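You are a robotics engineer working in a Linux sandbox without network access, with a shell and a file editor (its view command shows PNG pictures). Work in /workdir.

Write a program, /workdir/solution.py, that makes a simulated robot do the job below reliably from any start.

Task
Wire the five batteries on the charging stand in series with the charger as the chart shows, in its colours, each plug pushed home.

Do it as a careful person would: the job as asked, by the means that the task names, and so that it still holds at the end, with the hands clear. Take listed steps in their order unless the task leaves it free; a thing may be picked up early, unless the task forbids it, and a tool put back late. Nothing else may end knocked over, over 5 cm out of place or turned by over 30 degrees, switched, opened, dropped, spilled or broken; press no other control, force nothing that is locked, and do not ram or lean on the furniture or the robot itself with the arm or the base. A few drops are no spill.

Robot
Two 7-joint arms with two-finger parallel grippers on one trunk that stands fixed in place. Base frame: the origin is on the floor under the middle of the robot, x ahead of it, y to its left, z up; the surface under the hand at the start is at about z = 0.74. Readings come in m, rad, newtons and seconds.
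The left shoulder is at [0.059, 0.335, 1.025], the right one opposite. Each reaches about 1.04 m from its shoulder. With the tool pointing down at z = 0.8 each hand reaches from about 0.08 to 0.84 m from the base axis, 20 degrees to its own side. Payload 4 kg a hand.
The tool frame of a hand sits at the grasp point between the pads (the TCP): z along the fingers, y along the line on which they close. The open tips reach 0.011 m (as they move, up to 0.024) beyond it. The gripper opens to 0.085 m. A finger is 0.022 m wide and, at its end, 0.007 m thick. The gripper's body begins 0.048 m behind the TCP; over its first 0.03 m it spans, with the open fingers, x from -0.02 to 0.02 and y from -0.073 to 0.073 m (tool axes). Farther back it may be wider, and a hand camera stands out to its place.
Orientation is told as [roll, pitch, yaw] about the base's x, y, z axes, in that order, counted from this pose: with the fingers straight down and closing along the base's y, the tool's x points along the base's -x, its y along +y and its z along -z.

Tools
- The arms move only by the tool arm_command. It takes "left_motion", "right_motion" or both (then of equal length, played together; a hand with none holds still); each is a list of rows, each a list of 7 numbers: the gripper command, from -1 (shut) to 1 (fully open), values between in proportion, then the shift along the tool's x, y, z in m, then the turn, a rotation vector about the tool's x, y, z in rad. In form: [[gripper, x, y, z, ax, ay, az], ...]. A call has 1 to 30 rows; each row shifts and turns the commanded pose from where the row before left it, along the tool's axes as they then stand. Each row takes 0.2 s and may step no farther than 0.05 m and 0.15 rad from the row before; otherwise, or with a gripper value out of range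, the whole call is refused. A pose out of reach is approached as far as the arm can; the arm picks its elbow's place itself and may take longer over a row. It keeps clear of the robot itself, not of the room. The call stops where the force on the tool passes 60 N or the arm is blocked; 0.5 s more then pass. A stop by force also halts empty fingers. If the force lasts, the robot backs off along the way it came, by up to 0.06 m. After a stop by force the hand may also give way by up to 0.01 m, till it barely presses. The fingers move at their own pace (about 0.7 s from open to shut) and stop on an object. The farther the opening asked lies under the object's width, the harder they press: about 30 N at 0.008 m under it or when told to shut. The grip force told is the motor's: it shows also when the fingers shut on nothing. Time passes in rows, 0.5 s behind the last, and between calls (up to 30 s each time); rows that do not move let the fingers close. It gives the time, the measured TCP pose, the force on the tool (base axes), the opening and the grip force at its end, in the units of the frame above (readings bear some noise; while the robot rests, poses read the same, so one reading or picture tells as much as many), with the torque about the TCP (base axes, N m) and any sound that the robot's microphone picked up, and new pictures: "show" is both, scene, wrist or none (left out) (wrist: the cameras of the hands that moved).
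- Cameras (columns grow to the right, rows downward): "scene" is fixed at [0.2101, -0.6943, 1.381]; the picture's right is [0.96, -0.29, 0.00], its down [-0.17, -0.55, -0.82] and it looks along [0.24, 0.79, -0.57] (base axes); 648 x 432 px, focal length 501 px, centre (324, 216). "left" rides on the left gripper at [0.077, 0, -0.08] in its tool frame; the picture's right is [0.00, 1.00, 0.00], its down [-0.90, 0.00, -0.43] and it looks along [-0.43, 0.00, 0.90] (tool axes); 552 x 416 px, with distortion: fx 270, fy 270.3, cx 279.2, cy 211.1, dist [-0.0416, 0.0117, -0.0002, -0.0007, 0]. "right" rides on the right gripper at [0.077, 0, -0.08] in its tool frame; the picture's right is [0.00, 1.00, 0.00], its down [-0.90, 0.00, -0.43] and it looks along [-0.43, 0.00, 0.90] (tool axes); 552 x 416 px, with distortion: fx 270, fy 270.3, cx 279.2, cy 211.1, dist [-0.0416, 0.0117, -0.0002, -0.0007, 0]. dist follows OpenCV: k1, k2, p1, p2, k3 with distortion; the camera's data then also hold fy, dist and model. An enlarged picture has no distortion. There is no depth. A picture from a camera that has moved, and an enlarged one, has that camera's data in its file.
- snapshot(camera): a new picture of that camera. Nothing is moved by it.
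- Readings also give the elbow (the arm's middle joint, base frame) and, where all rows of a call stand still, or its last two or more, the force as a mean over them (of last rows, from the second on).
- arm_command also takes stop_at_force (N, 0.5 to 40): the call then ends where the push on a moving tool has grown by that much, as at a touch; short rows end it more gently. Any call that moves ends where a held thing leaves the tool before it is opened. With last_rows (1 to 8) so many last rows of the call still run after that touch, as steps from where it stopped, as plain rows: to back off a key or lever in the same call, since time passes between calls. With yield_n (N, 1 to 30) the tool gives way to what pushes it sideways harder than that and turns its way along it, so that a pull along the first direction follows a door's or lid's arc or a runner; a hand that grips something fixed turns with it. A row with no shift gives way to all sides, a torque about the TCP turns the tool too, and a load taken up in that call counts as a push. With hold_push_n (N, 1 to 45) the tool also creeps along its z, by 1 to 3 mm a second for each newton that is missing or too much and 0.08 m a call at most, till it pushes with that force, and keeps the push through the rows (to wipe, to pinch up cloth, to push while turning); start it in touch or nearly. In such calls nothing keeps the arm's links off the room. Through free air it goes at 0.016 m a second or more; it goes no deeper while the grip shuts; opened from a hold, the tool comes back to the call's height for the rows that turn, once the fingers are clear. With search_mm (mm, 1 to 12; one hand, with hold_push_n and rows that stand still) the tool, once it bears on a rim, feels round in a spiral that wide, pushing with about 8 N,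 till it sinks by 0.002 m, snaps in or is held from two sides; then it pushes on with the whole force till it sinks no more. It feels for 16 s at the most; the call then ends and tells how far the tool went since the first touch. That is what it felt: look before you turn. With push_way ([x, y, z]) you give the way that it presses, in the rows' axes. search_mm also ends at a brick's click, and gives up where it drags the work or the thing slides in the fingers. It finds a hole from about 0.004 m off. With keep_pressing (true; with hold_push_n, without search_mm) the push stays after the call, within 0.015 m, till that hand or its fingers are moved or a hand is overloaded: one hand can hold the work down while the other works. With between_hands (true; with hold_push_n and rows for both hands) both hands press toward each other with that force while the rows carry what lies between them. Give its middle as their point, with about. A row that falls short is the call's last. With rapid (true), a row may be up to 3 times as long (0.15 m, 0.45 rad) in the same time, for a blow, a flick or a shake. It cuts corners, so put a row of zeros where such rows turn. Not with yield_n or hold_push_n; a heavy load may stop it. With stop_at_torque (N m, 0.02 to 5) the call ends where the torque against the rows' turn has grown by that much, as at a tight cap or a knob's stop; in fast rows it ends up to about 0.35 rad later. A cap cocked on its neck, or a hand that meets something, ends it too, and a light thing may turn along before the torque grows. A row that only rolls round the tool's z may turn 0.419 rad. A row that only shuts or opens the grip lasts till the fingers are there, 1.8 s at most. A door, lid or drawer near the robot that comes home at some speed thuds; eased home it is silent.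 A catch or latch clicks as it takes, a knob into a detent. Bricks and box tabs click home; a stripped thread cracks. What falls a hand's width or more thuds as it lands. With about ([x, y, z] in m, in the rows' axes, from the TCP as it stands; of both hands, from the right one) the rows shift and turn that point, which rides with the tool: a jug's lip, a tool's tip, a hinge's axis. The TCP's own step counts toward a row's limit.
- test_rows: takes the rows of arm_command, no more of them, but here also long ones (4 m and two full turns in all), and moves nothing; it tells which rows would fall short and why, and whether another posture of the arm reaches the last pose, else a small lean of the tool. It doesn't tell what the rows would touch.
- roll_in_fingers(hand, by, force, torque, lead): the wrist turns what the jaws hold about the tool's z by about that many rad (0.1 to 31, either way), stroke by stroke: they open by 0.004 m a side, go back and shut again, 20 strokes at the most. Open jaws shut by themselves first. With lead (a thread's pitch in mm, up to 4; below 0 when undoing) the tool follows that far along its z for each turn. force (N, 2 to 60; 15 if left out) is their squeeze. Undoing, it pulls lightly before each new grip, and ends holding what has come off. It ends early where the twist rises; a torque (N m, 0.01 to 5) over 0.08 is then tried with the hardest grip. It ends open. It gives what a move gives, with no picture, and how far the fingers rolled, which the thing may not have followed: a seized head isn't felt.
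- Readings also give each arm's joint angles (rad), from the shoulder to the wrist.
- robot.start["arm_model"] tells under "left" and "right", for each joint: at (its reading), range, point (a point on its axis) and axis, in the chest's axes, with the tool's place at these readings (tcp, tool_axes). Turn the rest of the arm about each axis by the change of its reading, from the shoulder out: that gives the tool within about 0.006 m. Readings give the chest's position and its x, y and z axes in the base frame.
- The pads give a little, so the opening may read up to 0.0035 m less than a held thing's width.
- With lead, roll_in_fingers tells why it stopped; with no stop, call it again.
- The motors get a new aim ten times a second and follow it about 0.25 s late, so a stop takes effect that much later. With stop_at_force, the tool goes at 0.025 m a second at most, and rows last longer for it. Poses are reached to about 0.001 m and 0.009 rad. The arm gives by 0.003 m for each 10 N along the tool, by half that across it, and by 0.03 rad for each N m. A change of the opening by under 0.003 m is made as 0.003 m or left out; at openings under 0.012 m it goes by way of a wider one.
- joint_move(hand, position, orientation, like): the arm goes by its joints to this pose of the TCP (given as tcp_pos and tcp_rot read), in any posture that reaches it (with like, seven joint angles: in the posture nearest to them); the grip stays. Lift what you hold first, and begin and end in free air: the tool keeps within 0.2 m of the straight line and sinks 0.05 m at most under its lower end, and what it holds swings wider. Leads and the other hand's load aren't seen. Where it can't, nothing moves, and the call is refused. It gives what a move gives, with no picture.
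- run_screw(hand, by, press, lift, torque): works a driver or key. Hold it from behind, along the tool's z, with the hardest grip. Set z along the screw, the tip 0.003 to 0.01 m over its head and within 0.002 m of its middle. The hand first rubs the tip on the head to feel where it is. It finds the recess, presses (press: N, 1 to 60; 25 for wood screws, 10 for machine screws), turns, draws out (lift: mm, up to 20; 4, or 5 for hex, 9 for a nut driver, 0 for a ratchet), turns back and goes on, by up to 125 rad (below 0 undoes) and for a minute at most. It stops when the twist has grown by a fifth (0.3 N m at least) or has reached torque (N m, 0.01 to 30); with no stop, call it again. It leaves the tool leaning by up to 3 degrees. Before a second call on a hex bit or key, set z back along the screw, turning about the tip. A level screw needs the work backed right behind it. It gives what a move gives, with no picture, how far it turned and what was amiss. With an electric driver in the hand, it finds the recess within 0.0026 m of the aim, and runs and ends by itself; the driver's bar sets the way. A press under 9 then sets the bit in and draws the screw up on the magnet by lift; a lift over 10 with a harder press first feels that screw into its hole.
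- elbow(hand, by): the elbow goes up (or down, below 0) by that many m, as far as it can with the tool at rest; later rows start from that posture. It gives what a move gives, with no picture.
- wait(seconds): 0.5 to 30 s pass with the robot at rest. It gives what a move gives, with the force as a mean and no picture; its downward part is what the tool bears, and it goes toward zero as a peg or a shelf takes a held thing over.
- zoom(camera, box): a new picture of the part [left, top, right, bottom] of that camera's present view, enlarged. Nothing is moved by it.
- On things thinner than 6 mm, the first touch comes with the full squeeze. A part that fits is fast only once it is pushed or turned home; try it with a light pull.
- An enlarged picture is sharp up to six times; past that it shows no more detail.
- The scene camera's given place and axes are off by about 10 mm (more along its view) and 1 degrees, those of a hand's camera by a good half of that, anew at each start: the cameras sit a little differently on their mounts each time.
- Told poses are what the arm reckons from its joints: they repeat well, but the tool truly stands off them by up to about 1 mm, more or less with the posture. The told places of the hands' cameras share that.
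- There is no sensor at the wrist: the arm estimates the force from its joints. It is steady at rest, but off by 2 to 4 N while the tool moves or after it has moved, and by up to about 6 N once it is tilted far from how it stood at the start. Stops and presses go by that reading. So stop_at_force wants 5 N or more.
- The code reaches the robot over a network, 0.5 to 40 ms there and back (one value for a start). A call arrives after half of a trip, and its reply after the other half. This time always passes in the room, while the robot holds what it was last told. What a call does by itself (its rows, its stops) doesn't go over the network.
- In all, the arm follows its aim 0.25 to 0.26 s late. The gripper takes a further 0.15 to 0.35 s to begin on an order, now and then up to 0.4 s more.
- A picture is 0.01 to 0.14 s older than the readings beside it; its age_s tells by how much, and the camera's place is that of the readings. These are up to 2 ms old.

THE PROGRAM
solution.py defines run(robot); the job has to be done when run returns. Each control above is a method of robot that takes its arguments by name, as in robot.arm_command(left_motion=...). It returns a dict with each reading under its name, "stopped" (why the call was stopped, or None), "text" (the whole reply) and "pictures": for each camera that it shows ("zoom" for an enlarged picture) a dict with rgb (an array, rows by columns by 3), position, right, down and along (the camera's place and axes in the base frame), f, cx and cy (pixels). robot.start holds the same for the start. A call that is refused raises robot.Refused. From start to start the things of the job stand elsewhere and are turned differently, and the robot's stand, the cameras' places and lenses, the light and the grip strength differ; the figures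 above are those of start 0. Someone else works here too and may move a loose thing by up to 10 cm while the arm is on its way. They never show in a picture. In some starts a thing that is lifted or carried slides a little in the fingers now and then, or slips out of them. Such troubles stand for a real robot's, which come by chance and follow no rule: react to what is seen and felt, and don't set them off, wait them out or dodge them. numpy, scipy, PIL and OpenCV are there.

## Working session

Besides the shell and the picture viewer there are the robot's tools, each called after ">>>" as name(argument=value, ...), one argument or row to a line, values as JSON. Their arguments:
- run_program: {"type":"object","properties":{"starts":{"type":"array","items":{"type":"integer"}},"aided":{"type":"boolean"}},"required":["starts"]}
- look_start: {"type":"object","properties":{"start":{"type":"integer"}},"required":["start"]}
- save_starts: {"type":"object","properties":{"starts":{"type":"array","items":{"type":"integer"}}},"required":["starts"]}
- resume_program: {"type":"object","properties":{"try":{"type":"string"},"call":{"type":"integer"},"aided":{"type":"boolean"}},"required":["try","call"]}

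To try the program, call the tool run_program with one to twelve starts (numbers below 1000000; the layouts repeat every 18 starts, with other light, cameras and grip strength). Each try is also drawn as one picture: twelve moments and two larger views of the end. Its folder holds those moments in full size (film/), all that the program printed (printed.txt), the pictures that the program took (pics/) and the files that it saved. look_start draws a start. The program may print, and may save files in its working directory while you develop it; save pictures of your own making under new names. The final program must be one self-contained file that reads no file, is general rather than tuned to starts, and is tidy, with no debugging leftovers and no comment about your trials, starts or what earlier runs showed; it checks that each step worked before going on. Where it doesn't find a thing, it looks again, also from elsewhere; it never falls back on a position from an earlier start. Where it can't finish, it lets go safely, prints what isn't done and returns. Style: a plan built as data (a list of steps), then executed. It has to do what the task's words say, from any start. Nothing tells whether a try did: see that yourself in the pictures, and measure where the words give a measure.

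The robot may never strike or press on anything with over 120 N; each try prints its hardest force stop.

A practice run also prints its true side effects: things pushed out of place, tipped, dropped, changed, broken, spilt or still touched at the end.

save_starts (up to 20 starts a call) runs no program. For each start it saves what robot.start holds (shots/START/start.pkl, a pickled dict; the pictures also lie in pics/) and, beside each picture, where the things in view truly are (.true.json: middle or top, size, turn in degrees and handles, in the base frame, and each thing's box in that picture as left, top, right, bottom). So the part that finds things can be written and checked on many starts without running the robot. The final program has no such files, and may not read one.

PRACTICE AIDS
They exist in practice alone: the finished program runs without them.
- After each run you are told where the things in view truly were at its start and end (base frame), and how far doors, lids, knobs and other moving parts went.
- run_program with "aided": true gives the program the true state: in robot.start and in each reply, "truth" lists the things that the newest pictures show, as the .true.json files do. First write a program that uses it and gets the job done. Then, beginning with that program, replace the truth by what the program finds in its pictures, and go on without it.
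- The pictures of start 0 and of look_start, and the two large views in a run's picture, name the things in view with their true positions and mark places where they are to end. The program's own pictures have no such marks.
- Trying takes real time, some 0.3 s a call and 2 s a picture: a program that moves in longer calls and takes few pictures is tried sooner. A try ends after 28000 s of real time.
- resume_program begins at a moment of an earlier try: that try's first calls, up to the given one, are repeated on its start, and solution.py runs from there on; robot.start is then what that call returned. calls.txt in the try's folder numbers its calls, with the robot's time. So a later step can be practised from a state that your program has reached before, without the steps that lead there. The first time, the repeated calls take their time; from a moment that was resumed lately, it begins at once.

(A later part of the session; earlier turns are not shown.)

>>> run_program(
  starts=[1008,2017,3026,4035,5044,6053,7062,8071,9080,10089,11098,12107],
)

```text
start 1008: the program ran to its end; ended at 911 s after 499 calls; force stops 0; side effects: none; picture: runs/022_start1008/film.png
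truly, at the start (base frame, m): red lead middle [0.326, 0.207, 0.743]; red plug middle [0.419, 0.239, 0.747], turned -81.0 degrees; red plug middle [0.424, 0.21, 0.747], turned -77.0 degrees; blue lead middle [0.262, 0.2, 0.745]; blue plug middle [0.344, 0.258, 0.747], turned -66.0 degrees; blue plug middle [0.362, 0.211, 0.747], turned -73.0 degrees; blue lead middle [0.392, 0.082, 0.743]; blue plug middle [0.491, 0.098, 0.747], turned -93.0 degrees; blue plug middle [0.488, 0.056, 0.747], turned -93.0 degrees; blue lead middle [0.319, -0.042, 0.743]; blue plug middle [0.408, 0.003, 0.747], turned -74.0 degrees; blue plug middle [0.419, -0.038, 0.747], turned -78.0 degrees; blue lead middle [0.318, -0.215, 0.743]; blue plug middle [0.418, -0.219, 0.747], turned -105.0 degrees; blue plug middle [0.407, -0.26, 0.747], turned -105.0 degrees; black lead middle [0.29, -0.159, 0.746]
truly, at the end (base frame, m): red lead middle [0.477, 0.288, 0.798]; red plug middle [0.53, 0.234, 0.802], turned 90.0 degrees; red plug middle [0.53, 0.32, 0.802], turned 90.0 degrees; blue lead middle [0.47, 0.131, 0.785]; blue plug middle [0.529, 0.198, 0.802], turned -90.0 degrees; blue plug middle [0.53, 0.146, 0.802], turned -89.0 degrees; blue lead middle [0.435, 0.064, 0.785]; blue plug middle [0.53, 0.11, 0.802], turned -90.0 degrees; blue plug middle [0.53, 0.022, 0.802], turned -90.0 degrees; blue lead middle [0.435, 0.015, 0.787]; blue plug middle [0.53, 0.058, 0.802], turned -90.0 degrees; blue plug middle [0.53, -0.03, 0.802], turned -89.0 degrees; blue lead middle [0.441, -0.135, 0.795]; blue plug middle [0.53, -0.066, 0.802], turned -90.0 degrees; blue plug middle [0.53, -0.154, 0.802], turned -90.0 degrees; black lead middle [0.442, -0.172, 0.8]
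All twelve plugs are home, wired as the chart shows.

start 2017: the program ran to its end; ended at 616 s after 389 calls; force stops 0; side effects: none; picture: runs/022_start2017/film.png
truly, at the start (base frame, m): red lead middle [0.421, 0.141, 0.743]; red plug middle [0.516, 0.113, 0.747], turned -118.0 degrees; red plug middle [0.497, 0.076, 0.747], turned -118.0 degrees; blue lead middle [0.397, 0.264, 0.743]; blue plug middle [0.497, 0.26, 0.747], turned -104.0 degrees; blue plug middle [0.486, 0.22, 0.747], turned -104.0 degrees; blue lead middle [0.414, 0.052, 0.743]; blue plug middle [0.508, 0.019, 0.747], turned -122.0 degrees; blue plug middle [0.486, -0.017, 0.747], turned -122.0 degrees; blue lead middle [0.41, -0.072, 0.743]; blue plug middle [0.504, -0.107, 0.747], turned -123.0 degrees; blue plug middle [0.481, -0.142, 0.747], turned -123.0 degrees; blue lead middle [0.442, -0.358, 0.743]; blue plug middle [0.515, -0.29, 0.747], turned -59.0 degrees; blue plug middle [0.536, -0.326, 0.747], turned -59.0 degrees; black lead middle [0.344, -0.216, 0.743]
truly, at the end (base frame, m): red lead middle [0.485, 0.178, 0.787]; red plug middle [0.58, 0.22, 0.802], turned -90.0 degrees; red plug middle [0.58, 0.134, 0.802], turned -90.0 degrees; blue lead middle [0.484, 0.07, 0.787]; blue plug middle [0.58, 0.098, 0.802], turned -90.0 degrees; blue plug middle [0.58, 0.046, 0.802], turned -90.0 degrees; blue lead middle [0.486, -0.035, 0.784]; blue plug middle [0.58, 0.01, 0.802], turned -90.0 degrees; blue plug middle [0.58, -0.078, 0.802], turned -90.0 degrees; blue lead middle [0.487, -0.084, 0.788]; blue plug middle [0.58, -0.042, 0.802], turned -91.0 degrees; blue plug middle [0.58, -0.13, 0.802], turned -90.0 degrees; blue lead middle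 [0.486, -0.211, 0.782]; blue plug middle [0.58, -0.166, 0.802], turned -90.0 degrees; blue plug middle [0.58, -0.254, 0.802], turned -90.0 degrees; black lead middle [0.5, -0.273, 0.793]
All twelve plugs are home, wired as the chart shows.

start 3026: the program ran to its end; ended at 692 s after 422 calls; force stops 0; side effects: none; picture: runs/022_start3026/film.png
truly, at the start (base frame, m): red lead middle [0.365, 0.01, 0.743]; red plug middle [0.454, 0.054, 0.747], turned -76.0 degrees; red plug middle [0.464, 0.013, 0.747], turned -76.0 degrees; blue lead middle [0.413, 0.177, 0.743]; blue plug middle [0.509, 0.149, 0.747], turned -119.0 degrees; blue plug middle [0.488, 0.112, 0.747], turned -119.0 degrees; blue lead middle [0.364, -0.08, 0.746]; blue plug middle [0.443, -0.034, 0.749], turned 130.0 degrees; blue plug middle [0.46, -0.059, 0.747], turned 96.0 degrees; blue lead middle [0.424, -0.146, 0.743]; blue plug middle [0.524, -0.149, 0.747], turned -101.0 degrees; blue plug middle [0.514, -0.188, 0.747], turned -104.0 degrees; blue lead middle [0.36, -0.404, 0.746]; blue plug middle [0.456, -0.407, 0.747], turned 95.0 degrees; blue plug middle [0.449, -0.435, 0.749], turned 61.0 degrees; black lead middle [0.417, -0.294, 0.743]
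truly, at the end (base frame, m): blue lead middle [0.484, 0.021, 0.787]; blue plug middle [0.58, 0.048, 0.802], turned -90.0 degrees; blue plug middle [0.58, -0.004, 0.802], turned -90.0 degrees; blue lead middle [0.49, -0.098, 0.791]; blue plug middle [0.58, -0.128, 0.802], turned 90.0 degrees; blue plug middle [0.58, -0.04, 0.802], turned 90.0 degrees; blue lead middle [0.499, -0.135, 0.788]; blue plug middle [0.58, -0.092, 0.802], turned -90.0 degrees; blue plug middle [0.58, -0.181, 0.802], turned -89.0 degrees; blue lead middle [0.509, -0.242, 0.779]; blue plug middle [0.58, -0.304, 0.802], turned 89.0 degrees; blue plug middle [0.58, -0.216, 0.802], turned 90.0 degrees; black lead middle [0.487, -0.33, 0.787]; black plug middle [0.58, -0.268, 0.802], turned -89.0 degrees; black plug middle [0.58, -0.39, 0.802], turned -90.0 degrees
The blue plug for plus of battery 3: something is in the way of the fingers. Looking again.
All twelve plugs are home, wired as the chart shows.

start 4035: the program ran to its end; ended at 589 s after 376 calls; force stops 0; side effects: none; picture: runs/022_start4035/film.png
truly, at the start (base frame, m): red lead middle [0.416, 0.242, 0.743]; red plug middle [0.515, 0.246, 0.747], turned -99.0 degrees; red plug middle [0.508, 0.205, 0.747], turned -99.0 degrees; blue lead middle [0.328, 0.262, 0.744]; blue plug middle [0.428, 0.286, 0.747], turned -86.0 degrees; blue plug middle [0.423, 0.247, 0.747], turned -85.0 degrees; blue lead middle [0.408, 0.057, 0.743]; blue plug middle [0.501, 0.091, 0.747], turned -82.0 degrees; blue plug middle [0.507, 0.05, 0.747], turned -82.0 degrees; blue lead middle [0.433, -0.03, 0.743]; blue plug middle [0.531, -0.009, 0.747], turned -90.0 degrees; blue plug middle [0.531, -0.051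, 0.747], turned -90.0 degrees; blue lead middle [0.417, -0.234, 0.743]; blue plug middle [0.504, -0.184, 0.747], turned -73.0 degrees; blue plug middle [0.516, -0.225, 0.747], turned -73.0 degrees; black lead middle [0.356, -0.118, 0.743]
truly, at the end (base frame, m): red lead middle [0.485, 0.278, 0.787]; red plug middle [0.58, 0.32, 0.802], turned -90.0 degrees; red plug middle [0.58, 0.234, 0.802], turned -90.0 degrees; blue lead middle [0.484, 0.171, 0.786]; blue plug middle [0.58, 0.198, 0.802], turned -91.0 degrees; blue plug middle [0.58, 0.146, 0.802], turned -90.0 degrees; blue lead middle [0.485, 0.065, 0.785]; blue plug middle [0.58, 0.11, 0.802], turned -90.0 degrees; blue plug middle [0.58, 0.022, 0.802], turned -90.0 degrees; blue lead middle [0.485, 0.015, 0.787]; blue plug middle [0.58, 0.058, 0.802], turned -90.0 degrees; blue plug middle [0.58, -0.03, 0.802], turned -90.0 degrees; blue lead middle [0.485, -0.11, 0.786]; blue plug middle [0.58, -0.066, 0.802], turned -90.0 degrees; blue plug middle [0.58, -0.154, 0.802], turned -90.0 degrees; black lead middle [0.487, -0.178, 0.787]
All twelve plugs are home, wired as the chart shows.

start 5044: the program ran to its end; ended at 1012 s after 554 calls; force stops 0; side effects: none; picture: runs/022_start5044/film.png
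truly, at the start (base frame, m): red lead middle [0.291, 0.191, 0.743]; red plug middle [0.391, 0.2, 0.747], turned -97.0 degrees; red plug middle [0.386, 0.158, 0.747], turned -97.0 degrees; blue lead middle [0.377, 0.384, 0.743]; blue plug middle [0.476, 0.397, 0.747], turned -95.0 degrees; blue plug middle [0.472, 0.355, 0.747], turned -95.0 degrees; blue lead middle [0.38, 0.14, 0.744]; blue plug middle [0.464, 0.184, 0.747], turned -67.0 degrees; blue plug middle [0.48, 0.145, 0.747], turned -67.0 degrees; blue lead middle [0.386, 0.052, 0.743]; blue plug middle [0.482, 0.077, 0.747], turned -88.0 degrees; blue plug middle [0.484, 0.035, 0.747], turned -88.0 degrees; blue lead middle [0.313, -0.211, 0.745]; blue plug middle [0.413, -0.2, 0.747], turned -95.0 degrees; blue plug middle [0.408, -0.243, 0.747], turned -96.0 degrees; black lead middle [0.37, -0.178, 0.743]
truly, at the end (base frame, m): red lead middle [0.435, 0.275, 0.787]; blue lead middle [0.434, 0.171, 0.787]; blue plug middle [0.53, 0.198, 0.802], turned -90.0 degrees; blue plug middle [0.53, 0.146, 0.802], turned -90.0 degrees; blue lead middle [0.437, 0.075, 0.785]; blue plug middle [0.53, 0.11, 0.802], turned -90.0 degrees; blue plug middle [0.53, 0.022, 0.802], turned -90.0 degrees; blue lead middle [0.435, 0.016, 0.786]; blue plug middle [0.53, 0.058, 0.802], turned -90.0 degrees; blue plug middle [0.53, -0.03, 0.802], turned -89.0 degrees; blue lead middle [0.456, -0.106, 0.781]; blue plug middle [0.53, -0.066, 0.802], turned 95.0 degrees; blue plug middle [0.528, -0.154, 0.802], turned -89.0 degrees; black lead middle [0.437, -0.177, 0.791]; black plug middle [0.53, -0.118, 0.802], turned -90.0 degrees; black plug middle [0.53, -0.24, 0.802], turned -90.0 degrees
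The black plug for minus of battery 5: the hand does not get there. Looking again.
All twelve plugs are home, wired as the chart shows.

start 6053: the program ran to its end; ended at 638 s after 398 calls; force stops 0; side effects: none; picture: runs/022_start6053/film.png
truly, at the start (base frame, m): red lead middle [0.467, -0.011, 0.743]; red plug middle [0.55, 0.044, 0.747], turned -69.0 degrees; red plug middle [0.566, 0.005, 0.747], turned -69.0 degrees; blue lead middle [0.402, 0.113, 0.743]; blue plug middle [0.498, 0.141, 0.747], turned -86.0 degrees; blue plug middle [0.501, 0.1, 0.747], turned -86.0 degrees; blue lead middle [0.475, -0.076, 0.743]; blue plug middle [0.569, -0.043, 0.747], turned -83.0 degrees; blue plug middle [0.574, -0.085, 0.747], turned -83.0 degrees; blue lead middle [0.467, -0.147, 0.743]; blue plug middle [0.567, -0.152, 0.747], turned -105.0 degrees; blue plug middle [0.556, -0.192, 0.747], turned -105.0 degrees; blue lead middle [0.47, -0.477, 0.743]; blue plug middle [0.543, -0.409, 0.747], turned -60.0 degrees; blue plug middle [0.564, -0.446, 0.747], turned -60.0 degrees; black lead middle [0.442, -0.252, 0.743]
truly, at the end (base frame, m): red lead middle [0.535, 0.128, 0.787]; red plug middle [0.63, 0.17, 0.802], turned -90.0 degrees; red plug middle [0.63, 0.084, 0.802], turned -90.0 degrees; blue lead middle [0.534, 0.021, 0.788]; blue plug middle [0.63, 0.048, 0.802], turned -90.0 degrees; blue plug middle [0.63, -0.004, 0.802], turned -90.0 degrees; blue lead middle [0.537, -0.085, 0.782]; blue plug middle [0.63, -0.04, 0.802], turned -90.0 degrees; blue plug middle [0.63, -0.128, 0.802], turned -90.0 degrees; blue lead middle [0.535, -0.135, 0.787]; blue plug middle [0.63, -0.092, 0.802], turned -90.0 degrees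; blue plug middle [0.63, -0.18, 0.802], turned -90.0 degrees; blue lead middle [0.535, -0.26, 0.786]; blue plug middle [0.63, -0.216, 0.802], turned -90.0 degrees; blue plug middle [0.63, -0.304, 0.802], turned -90.0 degrees; black lead middle [0.537, -0.327, 0.788]
All twelve plugs are home, wired as the chart shows.

start 7062: the program ran to its end; ended at 572 s after 373 calls; force stops 0; side effects: none; picture: runs/022_start7062/film.png
truly, at the start (base frame, m): red lead middle [0.44, 0.098, 0.743]; red plug middle [0.538, 0.126, 0.747], turned -82.0 degrees; red plug middle [0.535, 0.088, 0.747], turned -83.0 degrees; blue lead middle [0.477, 0.305, 0.743]; blue plug middle [0.577, 0.297, 0.747], turned -107.0 degrees; blue plug middle [0.565, 0.257, 0.747], turned -107.0 degrees; blue lead middle [0.406, -0.004, 0.747]; blue plug middle [0.5, 0.006, 0.747], turned 102.0 degrees; blue plug middle [0.496, -0.039, 0.748], turned 62.0 degrees; blue lead middle [0.435, -0.177, 0.745]; blue plug middle [0.514, -0.118, 0.747], turned -65.0 degrees; blue plug middle [0.531, -0.151, 0.747], turned -66.0 degrees; blue lead middle [0.47, -0.296, 0.743]; blue plug middle [0.569, -0.278, 0.747], turned -92.0 degrees; blue plug middle [0.567, -0.32, 0.747], turned -92.0 degrees; black lead middle [0.454, -0.222, 0.743]
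truly, at the end (base frame, m): red lead middle [0.535, 0.178, 0.786]; blue lead middle [0.534, 0.07, 0.788]; blue plug middle [0.63, 0.098, 0.802], turned -90.0 degrees; blue plug middle [0.63, 0.046, 0.802], turned -90.0 degrees; blue lead middle [0.536, -0.035, 0.789]; blue plug middle [0.63, -0.078, 0.802], turned 90.0 degrees; blue plug middle [0.63, 0.01, 0.802], turned 90.0 degrees; blue lead middle [0.535, -0.085, 0.789]; blue plug middle [0.63, -0.042, 0.802], turned -90.0 degrees; blue plug middle [0.63, -0.13, 0.802], turned -90.0 degrees; blue lead middle [0.535, -0.21, 0.785]; blue plug middle [0.63, -0.166, 0.802], turned -90.0 degrees; blue plug middle [0.63, -0.254, 0.802], turned -90.0 degrees; black lead middle [0.537, -0.278, 0.787]; black plug middle [0.63, -0.218, 0.802], turned -90.0 degrees; black plug middle [0.63, -0.34, 0.802], turned -90.0 degrees
All twelve plugs are home, wired as the chart shows.

start 8071: the program ran to its end; ended at 567 s after 373 calls; force stops 0; side effects: none; picture: runs/022_start8071/film.png
truly, at the start (base frame, m): red lead middle [0.375, 0.183, 0.743]; red plug middle [0.474, 0.193, 0.747], turned -96.0 degrees; red plug middle [0.47, 0.151, 0.747], turned -96.0 degrees; blue lead middle [0.374, 0.317, 0.743]; blue plug middle [0.473, 0.326, 0.747], turned -97.0 degrees; blue plug middle [0.468, 0.284, 0.747], turned -97.0 degrees; blue lead middle [0.336, 0.077, 0.743]; blue plug middle [0.436, 0.073, 0.747], turned -105.0 degrees; blue plug middle [0.425, 0.032, 0.747], turned -105.0 degrees; blue lead middle [0.312, -0.064, 0.743]; blue plug middle [0.403, -0.024, 0.747], turned -79.0 degrees; blue plug middle [0.411, -0.065, 0.747], turned -79.0 degrees; blue lead middle [0.303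, -0.289, 0.743]; blue plug middle [0.402, -0.281, 0.747], turned -98.0 degrees; blue plug middle [0.397, -0.323, 0.747], turned -98.0 degrees; black lead middle [0.347, -0.212, 0.743]
truly, at the end (base frame, m): red lead middle [0.435, 0.228, 0.787]; red plug middle [0.53, 0.27, 0.802], turned -90.0 degrees; red plug middle [0.53, 0.184, 0.802], turned -90.0 degrees; blue lead middle [0.434, 0.12, 0.787]; blue plug middle [0.53, 0.148, 0.802], turned -90.0 degrees; blue plug middle [0.53, 0.096, 0.802], turned -90.0 degrees; blue lead middle [0.435, 0.015, 0.786]; blue plug middle [0.53, 0.06, 0.802], turned -90.0 degrees; blue plug middle [0.53, -0.028, 0.802], turned -90.0 degrees; blue lead middle [0.435, -0.034, 0.787]; blue plug middle [0.53, 0.008, 0.802], turned -90.0 degrees; blue plug middle [0.53, -0.08, 0.802], turned -90.0 degrees; blue lead middle [0.435, -0.159, 0.786]; blue plug middle [0.53, -0.116, 0.802], turned -90.0 degrees; blue plug middle [0.53, -0.204, 0.802], turned -90.0 degrees; black lead middle [0.437, -0.228, 0.787]
All twelve plugs are home, wired as the chart shows.

start 9080: the program ran to its end; ended at 583 s after 374 calls; force stops 0; side effects: none; picture: runs/022_start9080/film.png
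truly, at the start (base frame, m): red lead middle [0.503, 0.197, 0.743]; red plug middle [0.602, 0.197, 0.747], turned -102.0 degrees; red plug middle [0.593, 0.156, 0.747], turned -102.0 degrees; blue lead middle [0.537, 0.345, 0.743]; blue plug middle [0.636, 0.33, 0.747], turned -111.0 degrees; blue plug middle [0.621, 0.291, 0.747], turned -111.0 degrees; blue lead middle [0.527, 0.094, 0.743]; blue plug middle [0.619, 0.054, 0.747], turned -126.0 degrees; blue plug middle [0.594, 0.02, 0.747], turned -126.0 degrees; blue lead middle [0.517, -0.127, 0.743]; blue plug middle [0.602, -0.073, 0.747], turned -70.0 degrees; blue plug middle [0.616, -0.113, 0.747], turned -70.0 degrees; blue lead middle [0.54, -0.369, 0.743]; blue plug middle [0.635, -0.335, 0.747], turned -83.0 degrees; blue plug middle [0.64, -0.377, 0.747], turned -83.0 degrees; black lead middle [0.538, -0.187, 0.743]
truly, at the end (base frame, m): blue lead middle [0.584, 0.121, 0.787]; blue plug middle [0.68, 0.148, 0.802], turned -90.0 degrees; blue plug middle [0.68, 0.096, 0.802], turned -90.0 degrees; blue lead middle [0.586, 0.014, 0.785]; blue plug middle [0.68, 0.06, 0.802], turned -90.0 degrees; blue plug middle [0.68, -0.028, 0.802], turned -90.0 degrees; blue lead middle [0.585, -0.035, 0.787]; blue plug middle [0.68, 0.008, 0.802], turned -90.0 degrees; blue plug middle [0.679, -0.08, 0.802], turned -90.0 degrees; blue lead middle [0.585, -0.159, 0.786]; blue plug middle [0.68, -0.116, 0.802], turned -90.0 degrees; blue plug middle [0.68, -0.204, 0.802], turned -90.0 degrees; black lead middle [0.587, -0.228, 0.787]; black plug middle [0.68, -0.168, 0.802], turned -90.0 degrees; black plug middle [0.68, -0.29, 0.802], turned -90.0 degrees
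All twelve plugs are home, wired as the chart shows.

start 10089: the program ran to its end; ended at 636 s after 402 calls; force stops 0; side effects: none; picture: runs/022_start10089/film.png
truly, at the start (base frame, m): red lead middle [0.301, 0.12, 0.743]; red plug middle [0.391, 0.162, 0.747], turned -77.0 degrees; red plug middle [0.401, 0.121, 0.747], turned -77.0 degrees; blue lead middle [0.327, 0.315, 0.743]; blue plug middle [0.427, 0.309, 0.747], turned -106.0 degrees; blue plug middle [0.415, 0.268, 0.747], turned -106.0 degrees; blue lead middle [0.312, -0.003, 0.743]; blue plug middle [0.401, 0.042, 0.747], turned -75.0 degrees; blue plug middle [0.411, 0.001, 0.747], turned -75.0 degrees; blue lead middle [0.385, -0.076, 0.743]; blue plug middle [0.485, -0.074, 0.747], turned -101.0 degrees; blue plug middle [0.477, -0.115, 0.747], turned -101.0 degrees; blue lead middle [0.342, -0.283, 0.743]; blue plug middle [0.441, -0.269, 0.747], turned -95.0 degrees; blue plug middle [0.438, -0.311, 0.747], turned -95.0 degrees; black lead middle [0.334, -0.173, 0.743]
truly, at the end (base frame, m): red lead middle [0.435, 0.226, 0.787]; red plug middle [0.53, 0.27, 0.802], turned -90.0 degrees; red plug middle [0.53, 0.184, 0.802], turned -90.0 degrees; blue lead middle [0.434, 0.121, 0.787]; blue plug middle [0.53, 0.148, 0.802], turned -91.0 degrees; blue plug middle [0.53, 0.096, 0.802], turned -90.0 degrees; blue lead middle [0.435, 0.015, 0.785]; blue plug middle [0.53, 0.06, 0.802], turned -90.0 degrees; blue plug middle [0.53, -0.028, 0.802], turned -90.0 degrees; blue lead middle [0.435, -0.034, 0.788]; blue plug middle [0.53, 0.008, 0.802], turned -90.0 degrees; blue plug middle [0.53, -0.08, 0.802], turned -91.0 degrees; blue lead middle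 [0.435, -0.159, 0.786]; blue plug middle [0.53, -0.116, 0.802], turned -90.0 degrees; blue plug middle [0.53, -0.204, 0.802], turned -90.0 degrees; black lead middle [0.437, -0.227, 0.788]
All twelve plugs are home, wired as the chart shows.

start 11098: the program ran to its end; ended at 619 s after 384 calls; force stops 0; side effects: none; picture: runs/022_start11098/film.png
truly, at the start (base frame, m): red lead middle [0.491, 0.087, 0.743]; red plug middle [0.59, 0.098, 0.747], turned -96.0 degrees; red plug middle [0.586, 0.056, 0.747], turned -96.0 degrees; blue lead middle [0.426, 0.206, 0.743]; blue plug middle [0.52, 0.239, 0.747], turned -83.0 degrees; blue plug middle [0.526, 0.198, 0.747], turned -83.0 degrees; blue lead middle [0.438, -0.037, 0.743]; blue plug middle [0.536, -0.017, 0.747], turned -91.0 degrees; blue plug middle [0.535, -0.059, 0.747], turned -91.0 degrees; blue lead middle [0.482, -0.145, 0.743]; blue plug middle [0.573, -0.118, 0.747], turned -76.0 degrees; blue plug middle [0.583, -0.159, 0.747], turned -76.0 degrees; blue lead middle [0.444, -0.268, 0.743]; blue plug middle [0.542, -0.288, 0.747], turned -114.0 degrees; blue plug middle [0.525, -0.326, 0.747], turned -114.0 degrees; black lead middle [0.38, -0.179, 0.743]
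truly, at the end (base frame, m): red lead middle [0.535, 0.178, 0.787]; red plug middle [0.63, 0.22, 0.802], turned -90.0 degrees; red plug middle [0.63, 0.134, 0.802], turned -91.0 degrees; blue lead middle [0.534, 0.071, 0.787]; blue plug middle [0.63, 0.098, 0.802], turned -90.0 degrees; blue plug middle [0.63, 0.046, 0.802], turned -90.0 degrees; blue lead middle [0.535, -0.032, 0.786]; blue plug middle [0.63, 0.01, 0.802], turned -90.0 degrees; blue plug middle [0.63, -0.078, 0.802], turned -90.0 degrees; blue lead middle [0.536, -0.074, 0.79]; blue plug middle [0.63, -0.042, 0.802], turned -90.0 degrees; blue plug middle [0.63, -0.13, 0.802], turned -90.0 degrees; blue lead middle [0.536, -0.211, 0.783]; blue plug middle [0.63, -0.166, 0.802], turned -90.0 degrees; blue plug middle [0.63, -0.254, 0.802], turned -90.0 degrees; black lead middle [0.551, -0.273, 0.794]
All twelve plugs are home, wired as the chart shows.

start 12107: the program ran to its end; ended at 551 s after 364 calls; force stops 0; side effects: none; picture: runs/022_start12107/film.png
truly, at the start (base frame, m): red lead middle [0.401, 0.199, 0.743]; red plug middle [0.5, 0.195, 0.747], turned -104.0 degrees; red plug middle [0.49, 0.154, 0.747], turned -104.0 degrees; blue lead middle [0.449, 0.365, 0.743]; blue plug middle [0.544, 0.332, 0.747], turned -121.0 degrees; blue plug middle [0.522, 0.296, 0.747], turned -121.0 degrees; blue lead middle [0.381, 0.056, 0.743]; blue plug middle [0.477, 0.081, 0.747], turned -88.0 degrees; blue plug middle [0.479, 0.039, 0.747], turned -88.0 degrees; blue lead middle [0.424, -0.051, 0.743]; blue plug middle [0.524, -0.045, 0.747], turned -99.0 degrees; blue plug middle [0.518, -0.087, 0.747], turned -99.0 degrees; blue lead middle [0.428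, -0.326, 0.743]; blue plug middle [0.523, -0.294, 0.747], turned -84.0 degrees; blue plug middle [0.527, -0.336, 0.747], turned -84.0 degrees; black lead middle [0.346, -0.15, 0.743]
truly, at the end (base frame, m): red lead middle [0.485, 0.228, 0.787]; red plug middle [0.58, 0.27, 0.802], turned -90.0 degrees; red plug middle [0.58, 0.184, 0.802], turned -89.0 degrees; blue lead middle [0.484, 0.12, 0.786]; blue plug middle [0.58, 0.148, 0.802], turned -90.0 degrees; blue plug middle [0.58, 0.096, 0.802], turned -90.0 degrees; blue lead middle [0.488, 0.015, 0.779]; blue plug middle [0.58, 0.06, 0.802], turned -90.0 degrees; blue plug middle [0.58, -0.028, 0.802], turned -90.0 degrees; blue lead middle [0.485, -0.035, 0.787]; blue plug middle [0.58, 0.008, 0.802], turned -90.0 degrees; blue plug middle [0.58, -0.08, 0.802], turned -90.0 degrees; blue lead middle [0.485, -0.16, 0.786]; blue plug middle [0.58, -0.116, 0.802], turned -90.0 degrees; blue plug middle [0.58, -0.204, 0.802], turned -90.0 degrees; black lead middle [0.487, -0.233, 0.79]
All twelve plugs are home, wired as the chart shows.
```

```bash
cd /workdir; md5sum solution.py; ls runs | tail -30; cat runs/022_start5044/printed.txt; ls runs/022_start5044 runs/022_start5044/film; ls runs/022_start5044/pics | tail -30
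```

```text
37b44896effc7196903ca9a9dcc80611  solution.py
020_start0
020_start1
020_start2
020_start3
020_start4
020_start5
020_start6
020_start7
021_start10
021_start11
021_start14
021_start15
021_start16
021_start4
021_start5
021_start6
021_start8
021_start9
022_start1008
022_start10089
022_start11098
022_start12107
022_start2017
022_start3026
022_start4035
022_start5044
022_start6053
022_start7062
022_start8071
022_start9080
The black plug for minus of battery 5: the hand does not get there. Looking again.
All twelve plugs are home, wired as the chart shows.
runs/022_start5044:
calls.txt
film
film.png
pics
printed.txt
solution.py

runs/022_start5044/film:
00_0s.png
01_37s.png
02_80s.png
03_120s.png
04_154s.png
05_226s.png
06_289s.png
07_422s.png
08_522s.png
09_740s.png
10_873s.png
11_1012s.png
575_left.json
575_left.png
577_left.json
577_left.png
579_left.json
579_left.png
581_left.json
581_left.png
583_left.json
583_left.png
586_right.json
586_right.png
588_right.json
588_right.png
590_right.json
590_right.png
592_right.json
592_right.png
594_right.json
594_right.png
596_right.json
596_right.png
598_right.json
598_right.png
600_right.json
600_right.png
602_right.json
602_right.png
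604_right.json
604_right.png
```

```bash
cd /workdir; cat src/60_job.py
```

```text
# ---------------------------------------------------------------- the plan

@dataclass
class Step:
    """Join two sockets with a lead of this colour, which was last seen at `near` along the stand."""
    colour: str
    sockets: tuple
    near: float = 0.0

    @property
    def middle(self):
        return float(SOCKET_Y[list(self.sockets)].mean())


def socket_name(stand, index):
    owner = "the charger" if index in (0, 11) else f"battery {(index + 1) // 2}"
    return f"{'plus' if stand.plus[index] else 'minus'} of {owner}"


def build_plan(stand):
    """The chart: red from the charger's plus to plus of 1, blue from each minus to the next plus, black from
    minus of 5 to the charger's minus. Worked from the middle outward, no lead has to cross a finished one."""
    plus = [k for k in range(1, 11) if stand.plus[k]]
    minus = [k for k in range(1, 11) if not stand.plus[k]]
    steps = ([Step("red", (0, plus[0]))] + [Step("blue", pair) for pair in zip(minus, plus[1:])]
             + [Step("black", (minus[-1], 11))])
    return sorted(steps, key=lambda step: abs(step.middle))


def share_out(plan, scene):
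    """Give each step a lead of its colour, in the order in which they lie along the stand."""
    for colour in COLOURS:
        steps = sorted((step for step in plan if step.colour == colour), key=lambda step: step.middle)
        places = sorted(scene.stand.local(lead.path[[0, -1]])[:, 1].mean() for lead in scene.free_leads(colour))
        for k, step in enumerate(steps):
            step.near = float(places[k]) if len(places) == len(steps) else step.middle


# ---------------------------------------------------------------- doing it

STANDOFF = 0.026
SURE_MARGIN = 10.0
SAG = 0.0007    # rad for each newton, by which the hand tips forward as it pushes
LEANS = [(0.0, 0.0)] * 2 + [(radius * np.sin(angle), radius * np.cos(angle))
                            for radius, count in [(0.025, 6), (0.05, 10), (0.078, 14)]
                            for angle in np.arange(count) * 2 * np.pi / count]


class Job:
    """Carries out the plan with one hand at a time."""

    def __init__(self, robot):
        self.rig = Rig(robot)
        self.hand = "right"
        self.stand = None
        self.plan = []
        self.mates = {}         # for each socket, the one it is to be joined to
        self.seated = {}        # for each filled socket, the colour of its plug
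        self.home = {}          # for each socket, whether its plug was last heard or seen to be home
        self.known_leads = []   # the loose leads whose two ends were clearly seen to belong together
        self.failures = []      # the places and grasps of the moves that did not work out
        self.stiff = set()      # the sockets in which a plug did not snap home
        self.tugs = 0           # in the present step
        self.random = np.random.default_rng(0)

    # ------------------------------------------------------------ getting about and looking

    def use(self, hand):
        """Work on with this hand; the other one makes room."""
        if hand != self.hand:
            self.rig.park(self.hand)
            self.hand = hand
        return hand

    def travel(self, pose, width=FULL_OPENING):
        """Take the empty hand to a pose, passing above the stand and the leads. Tells whether it got there."""
        rig, hand, safe = self.rig, self.hand, self.stand.table + 0.16
        for again in (False, True):
            if again or rig.contorted(hand):
                rig.park(hand)
            route = [(np.r_[at[:2], safe], axes) for at, axes in [rig.aim[hand], pose] if at[2] < safe]
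            rig.move(hand, *route, pose, width=width, still=2)
            if rig.is_at(hand, pose) and not rig.contorted(hand):
                break
        return rig.is_at(hand, pose)

    def look(self, inward, left, height, tilt, reverse=False):
        """A view from a camera at this place over the table, or as near to it as the arm gets with ease."""
        stand, hand, poses = self.stand, self.hand, []
        yaw = stand.yaw + SIDE[hand] * 0.15 * (not reverse)
        for give in sorted(np.arange(-0.4, 0.61, 0.05), key=abs):
            axes = tool_axes(tilt + give * (0.4 if give < 0 else 1), yaw, reverse)
            poses.append((stand.at(inward - 0.15 * give, left, height - 0.1 * abs(give)) - axes @ CAMERA_AT, axes))
        self.travel(min(poses, key=lambda pose: max(strain(hand, pose), 0.6)))
        return read_colours(self.rig.view(hand), stand)

    def views_around(self, left, wide, vary):
        """Three views of the table around this place along the stand, beginning on the side where the hand is."""
        if SIDE[self.hand] * left < -0.06:
            self.use(HANDS[int(left < 0)])
        wide *= 1 if self.stand.local(self.rig.aim[self.hand][0])[1] > left else -1
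        places = np.array([(-0.15, wide, 0.34, -0.25), (-0.27, 0.0, 0.33, -0.08), (-0.15, -wide, 0.34, -0.25)])
        places[:, :2] += [0.0, left] + vary * self.random.uniform(-1, 1, (3, 2))
        return [self.look(*place) for place in places]

    def read(self, views, span):
        scene = read_scene(views, self.stand, self.seated, self.mates, span, self.known_leads)
        self.known_leads += [lead for lead in scene.leads if not lead.anchored and lead.margin > 20]
        return scene

    def survey(self, left=None, vary=0.0):
        """The scene around this place along the stand, or all of it, from places varied by up to `vary`."""
        if left is None:
            sides = SIDE[self.hand] * np.array([1, -1])
            views = [view for side in sides for view in self.views_around(side * 0.19, 0.13, vary)]
            return self.read(views, (-0.55, 0.55))
        return self.read(self.views_around(left, 0.11, vary), (left - 0.3, left + 0.3))

    def closer_look(self, scene, lead):
        """The scene again, with more views from nearer and from other sides of a lead that is in doubt."""
        inward, left, _ = self.stand.local(lead.path).mean(0)
        views = [self.look(inward - 0.07, left + 0.07, 0.26, -0.05), self.look(inward, left - 0.05, 0.26, -0.35)]
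        return self.read(scene.views + views, (left - 0.35, left + 0.35))

    def spot_again(self, plug):
        """Look at the plug from just above it; its exact place, if it still lies where it lay."""
        view = read_colours(self.rig.view(self.hand), self.stand)

        def score(trials):
            ways = heading(trials[:, 2], plug.pitch)
            fronts = np.c_[trials[:, :2], np.full(len(trials), plug.middle[2])] + ways * BARREL_LENGTH / 2
            shifts = np.linalg.norm(trials[:, :2] - plug.middle[:2], axis=1)
            return plug_scores([view], plug.colour, fronts, ways, 0.0014) - 8 * shifts

        best, value = climb(score, [*plug.middle[:2], plug.yaw], [0.0015, 0.0015, 0.05])
        if value < min(0.45, plug.score - 0.25) or np.linalg.norm(best[:2] - plug.middle[:2]) > 0.005:
            raise Trouble("the plug is no longer where it was seen")
        way = heading(best[2], plug.pitch)
        return Plug(plug.colour, np.r_[best[:2], plug.middle[2]] + way * BARREL_LENGTH / 2, way, value)

    # ------------------------------------------------------------ choosing

    def candidates(self, step, scene):
        """The plugs that could be moved next for this step, each with its socket and a cost."""
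        filled = [k for k in step.sockets if k in self.seated]
        if filled:
            first = scene.in_socket(filled[0])
            lead = scene.lead_of(first)
            return [(lead.other(first), self.mates[filled[0]], 0.0)] if lead else []
        options = []
        for lead in scene.free_leads(step.colour):
            plugs = sorted(lead.plugs, key=lambda plug: -self.stand.local(lead.path_from(plug)[14])[1])
            left = self.stand.local(lead.path[[0, -1]])[:, 1].mean()
            for plug, socket, side in zip(plugs, step.sockets, (-1, 1)):
                beneath = ramp(plug.pitch - lead.other(plug).pitch, 0.04, 0.08)
                cost = 25 * abs(left - step.near) + 1.5 * beneath + trailing_cost(scene, plug, socket, side)
                options.append((plug, socket, cost))
        return [option for option in options if option[2] < min(cost for _, _, cost in options) + 4]

    def choose(self, step, scene):
        """The best next move for this step: a plug, its socket and a grasp or a tug. None if there is none."""
        def tried(plug, grasp):
            return sum(0.7 * (1 + (old.hand == grasp.hand) + (old.back == grasp.back))
                       + 1.4 * (abs(old.tilt - grasp.tilt) < 0.05)
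                       for place, old in self.failures if np.linalg.norm(plug.front - place) < 0.015)

        moves = []
        for plug, socket, cost in self.candidates(step, scene):
            ways = [(grasp.cost + tried(plug, grasp), grasp) for grasp in rank_grasps(scene, plug, socket)]
            if all(own > 2.0 for own, _ in ways):
                ways += [(tug.cost + 1.0 + self.tugs * self.random.uniform(0.3, 0.9), tug)
                         for tug in rank_tugs(scene, plug, socket)]
            moves += [(cost + own + 0.15 * (way.hand != self.hand), plug, socket, way) for own, way in ways]
        return min(moves, key=lambda move: move[0])[1:] if moves else None

    # ------------------------------------------------------------ handling

    def hover(self, pose, width):
        at, axes = pose
        if not self.travel((at - 0.075 * axes[:, 2], axes), width):
            raise Trouble("the hand does not get there")

    def close_in(self, pose):
        """Go down from above a pose, feeling for anything in the way, and shut the fingers."""
        rig, hand, (at, axes) = self.rig, self.hand, pose
        rig.move(hand, (at - 0.022 * axes[:, 2], axes), step=0.02)
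        if not rig.feel(hand, pose, 8, 0.004) or not rig.is_at(hand, pose, 0.004):
            self.let_go()
            raise Trouble("something is in the way of the fingers")
        rig.move(hand, width=0.0)

    def let_go(self):
        """Open the fingers a little and draw them back the way they came."""
        rig, hand = self.rig, self.hand
        rig.move(hand, width=max(0.023, rig.width[hand]))
        at, axes = rig.aim[hand]
        rig.move(hand, (at - 0.07 * axes[:, 2], axes), step=0.024)

    def back_out(self, entry):
        """Let go and rise until no loop can hang on the fingers. If one does, leave by the pose they came in at."""
        rig, hand = self.rig, self.hand
        rig.move(hand, width=0.023)
        for force, way_back in [(11, []), (15, [entry]), (30, [])]:
            for at, axes in way_back:
                rig.feel(hand, (np.r_[rig.aim[hand][0][:2], at[2] + 0.015], axes), force)
                rig.feel(hand, (at + 0.015 * UP, axes), force)
            at, axes = rig.aim[hand]
            top = np.r_[at[:2] - 0.07 * axes[:2, 2], self.stand.table + 0.21], axes
            if rig.feel(hand, (at - 0.05 * axes[:, 2], axes), force) and rig.feel(hand, top, force):
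                return

    def pull_clear(self, tug):
        rig, hand = self.rig, self.use(tug.hand)
        self.tugs += 1
        self.hover(tug.pose, tug.width)
        self.close_in(tug.pose)
        caught = 0.001 < rig.opening(hand) < 0.012
        if caught:
            at, axes = tug.pose[0] + 0.008 * UP, tug.pose[1]
            rig.move(hand, (at, axes), (at + tug.pull, axes), step=0.005, stop_at_force=9)
        self.back_out(tug.pose)
        if not caught:
            raise Trouble("the fingers did not shut on the cable")

    def take(self, plug, grasp):
        """Grip the plug and lift it; gives its place in the tool's frame."""
        rig, stand, hand = self.rig, self.stand, self.use(grasp.hand)
        self.hover(grasp.pose(stand, plug), grasp.width)
        plug = self.spot_again(plug)
        at, axes = pose = grasp.pose(stand, plug)
        self.close_in(pose)
        held = in_tool(rig.pose(hand), plug)
        held.front[1] = 0.0
        route = [at] if grasp.draw is None else [at + 0.003 * UP, at + 0.003 * UP + grasp.draw]
        route.append(route[-1] - 0.03 * axes[:, 2])
        route.append(route[-1] + UP * max(stand.table + CARRY_HEIGHT + at[2] - plug.middle[2] - route[-1][2], 0.0))
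        for before, place in zip(route, route[1:]):
            if not self.holds_plug() or not rig.feel(hand, (place, axes), 12):
                rig.feel(hand, (before, axes), 12)
                self.back_out(pose)
                raise Trouble("the plug did not come up freely with the fingers")
        return held

    def holds_plug(self):
        return 0.007 < self.rig.opening(self.hand) < 0.022

    def carry(self, pose):
        """Take the held plug over the other leads to above a pose, then down to it. Tells whether it got there."""
        rig, hand = self.rig, self.hand
        at, axes = rig.aim[hand]
        height = max(self.stand.table + CARRY_HEIGHT + GRASP_DEPTH, pose[0][2])
        route = [(np.r_[at[:2], height], axes)] if at[2] < height - 0.01 else []
        rig.move(hand, *route, (np.r_[pose[0][:2], height], pose[1]), pose, step=0.022, still=3)
        return self.holds_plug() and rig.is_at(hand, pose)

    def lay_down(self, scene, plug, grasp, held, socket):
        """Put the held plug on a clear part of the table, or else back where it lay, so that it can be taken anew."""
        rig, hand = self.rig, self.hand
        for pose in resting_place(scene, plug, held, hand, rig.aim[hand], socket), grasp.pose(self.stand, plug):
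            if pose and self.holds_plug() and self.carry((pose[0] + 0.015 * UP, pose[1])):
                rig.move(hand, pose, step=0.004, stop_at_force=7)
                break
        self.back_out(rig.aim[hand])

    def depth(self, held, hole):
        """How deep the held plug's pin is in the hole."""
        return (in_room(self.rig.pose(self.hand), held).front - hole) @ self.stand.inward + PIN_LENGTH

    def push(self, held, hole, force, idle):
        """Push the held plug on with this force, over the reading when idle, and give way to any from the side.
        Where it sticks, lean it this way and that. Tells whether it was heard to snap home."""
        rig, stand, hand = self.rig, self.stand, self.hand
        straight, leans = rig.aim[hand][1], list(LEANS)
        while leans and "snap" not in rig.heard and self.depth(held, hole) < PIN_LENGTH + 0.003:
            (at, axes), before = rig.aim[hand], self.depth(held, hole)
            pivot, missing = hole + at - rig.pose(hand)[0], rig.force(hand) - idle + force * stand.inward
            leant = turn(leans[0][0] * UP + (leans[0][1] - SAG * force) * stand.left) @ straight
            shift = np.clip(missing / ARM_STIFFNESS, -0.004, 0.004)
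            rig.move(hand, (pivot + leant @ axes.T @ (at - pivot) + shift, leant), pressing=True)
            stuck = self.depth(held, hole) - before < 0.0004 and missing @ stand.inward < 6
            if stuck or np.linalg.norm(at - rig.pose(hand)[0]) > 0.03:
                leans.pop(0)
        snapped = "snap" in rig.heard
        rig.move(hand, rig.pose(hand), step=0.008, pressing=True)
        return snapped

    def insert(self, held, socket):
        """Put the held plug into the socket and let go; tells whether it was heard to snap home.

        A plug that does not snap is drawn out again the first time, and left to be pressed home after that.
        """
        rig, stand, hand, hole = self.rig, self.stand, self.hand, self.stand.socket(socket)

        def pose_at(depth):
            return pose_for(held, hole + (depth - PIN_LENGTH) * stand.inward, stand.yaw)

        if not self.carry(pose_at(-STANDOFF)):
            raise Trouble("the hand does not get there" if self.holds_plug() else "the plug slipped out of the fingers")
        rig.move(hand, pose_at(-0.003), step=0.012, still=1)
        idle = rig.force(hand)
        rig.move(hand, pose_at(0.017), step=0.003, stop_at_force=11, pressing=True)
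        if self.depth(held, hole) < 0.008:
            rig.move(hand, still=2, hold_push_n=12, search_mm=5, push_way=held.way.tolist(), pressing=True)
            rig.aim[hand] = rig.pose(hand)
        entered = self.depth(held, hole) > 0.004
        force = float(np.clip(0.72 * rig.reading[hand + "_grasp_force"], 19, 23))
        snapped = entered and self.push(held, hole, force, idle)
        if not snapped and (not entered or socket not in self.stiff):
            if entered:
                self.stiff.add(socket)
            rig.move(hand, pose_at(-STANDOFF), step=0.006)
            raise Trouble("the plug did not snap home" if entered else "the pin did not find the hole")
        self.let_go()
        return snapped

    def press_home(self, socket, gap):
        """Push a plug that stands out of its socket by the back of its barrel."""
        rig, stand, hole = self.rig, self.stand, self.stand.socket(socket)
        axes, front = tool_axes(0.1, stand.yaw), hole - (gap + 0.002) * stand.inward
        pose = front - (BARREL_LENGTH + FINGER_HALF_WIDTH) * stand.inward - 0.016 * axes[:, 2], axes
        hand = self.use(min(HANDS, key=lambda hand: strain(hand, pose) + 0.3 * (hand != self.hand)))
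        self.hover(pose, 0.02)
        self.close_in(pose)
        self.push(in_tool(pose, Plug(self.seated[socket], front, stand.inward)), hole, 27.0, rig.force(hand))
        self.let_go()

    def move_plug(self, scene, plug, socket, grasp):
        held = self.take(plug, grasp)
        if not grasp.direct or not 0.0115 < self.rig.opening(self.hand) < 0.0165:
            self.lay_down(scene, plug, grasp, held, socket)
            return
        try:
            snapped = self.insert(held, socket)
        except Trouble:
            self.lay_down(scene, plug, grasp, held, socket)
            raise
        self.seated[socket], self.home[socket] = plug.colour, snapped
        if not snapped:
            self.inspect([socket])

    # ------------------------------------------------------------ checking and running the plan

    def gap_at(self, socket):
        """See how far the plug stands out of its socket; None if it is not in it.

        A plug that lies on the table below seems to be in the socket from one side at most.
        """
        if SIDE[self.hand] * SOCKET_Y[socket] < -0.05:
            self.use(HANDS[int(SOCKET_Y[socket] < 0)])
        views = [self.look(-0.02, SOCKET_Y[socket] + SIDE[self.hand] * aside, 0.26, 0.44, reverse=True)
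                 for aside in (0.07, -0.04)]
        gaps = [socket_gap(view, self.stand, self.seated[socket], socket) for view in views]
        return None if None in gaps else max(gaps)

    def inspect(self, sockets):
        """Look at these sockets, press home the plugs that stand out and give up those that came out."""
        for socket in sorted(sockets, key=lambda k: -SIDE[self.hand] * SOCKET_Y[k]):
            gap = self.gap_at(socket)
            for _ in range(2):
                if gap:
                    try:
                        self.press_home(socket, gap)
                    except Trouble as trouble:
                        print(f"The plug in {socket_name(self.stand, socket)} stands out: {trouble}.")
                    gap = self.gap_at(socket)
            self.home[socket] = gap == 0
            if gap is None:
                del self.seated[socket]

    def is_wired(self, step):
        return all(k in self.seated for k in step.sockets)

    def wire(self, step):
        """Carry out one step of the plan, looking afresh before every move."""
        lost, doubts, self.tugs = 0, 0, 0
        for _ in range(16):
            if self.rig.popped:
                self.rig.popped = False
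                self.inspect(list(self.seated))
            if self.is_wired(step):
                return
            scene = self.survey(None if lost % 2 else (step.middle + step.near) / 2, 0.04 * (lost > 0))
            choice = self.choose(step, scene)
            if choice and scene.lead_of(choice[0]).margin < SURE_MARGIN:
                scene = self.closer_look(scene, scene.lead_of(choice[0]))
                choice = self.choose(step, scene)
            lost = 0 if choice else lost + 1
            if choice is None:
                if lost == 2:
                    self.inspect([k for k in step.sockets if k in self.seated])
                continue
            plug, socket, way = choice
            lead = scene.lead_of(plug)
            step.near = float(self.stand.local(lead.path[[0, -1]])[:, 1].mean())
            try:
                if isinstance(way, Tug):
                    self.pull_clear(way)
                elif lead.anchored and lead.margin < SURE_MARGIN and step.colour == "blue" and doubts < 2:
                    doubts += 1
                    self.move_plug(scene, plug, socket, replace(way, direct=False))
                else:
                    self.move_plug(scene, plug, socket, way)
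            except Trouble as trouble:
                print(f"The {step.colour} plug for {socket_name(self.stand, socket)}: {trouble}. Looking again.")
                if isinstance(way, Grasp):
                    self.failures.append((plug.front, way))

    def do(self):
        """Build the plan and carry it out; a finished step that comes undone is made good before going on."""
        self.stand = find_stand(self.rig)
        self.plan = build_plan(self.stand)
        self.mates = {k: other for step in self.plan for k, other in itertools.permutations(step.sockets)}
        share_out(self.plan, self.survey())
        for _ in range(3):
            for count, step in enumerate(self.plan):
                finished = [earlier for earlier in self.plan[:count] if self.is_wired(earlier)]
                for due in [step] + finished:
                    self.wire(due)
            self.inspect(list(self.seated))
            if not self.undone() and not self.rig.popped:
                return

    def undone(self):
        if not self.plan:
            return ["no lead is plugged in"]
        return [f"no {step.colour} plug is home in {socket_name(self.stand, k)}"
                for step in self.plan for k in step.sockets if not self.home.get(k)]


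def run(robot):
    job = Job(robot)
    try:
        job.do()
    except (Trouble, robot.Refused) as trouble:
        print(f"The work is broken off: {trouble}.")
    for hand in HANDS:
        job.rig.park(hand)
    undone = "; ".join(job.undone())
    print(f"Not done: {undone}." if undone else "All twelve plugs are home, wired as the chart shows.")
```

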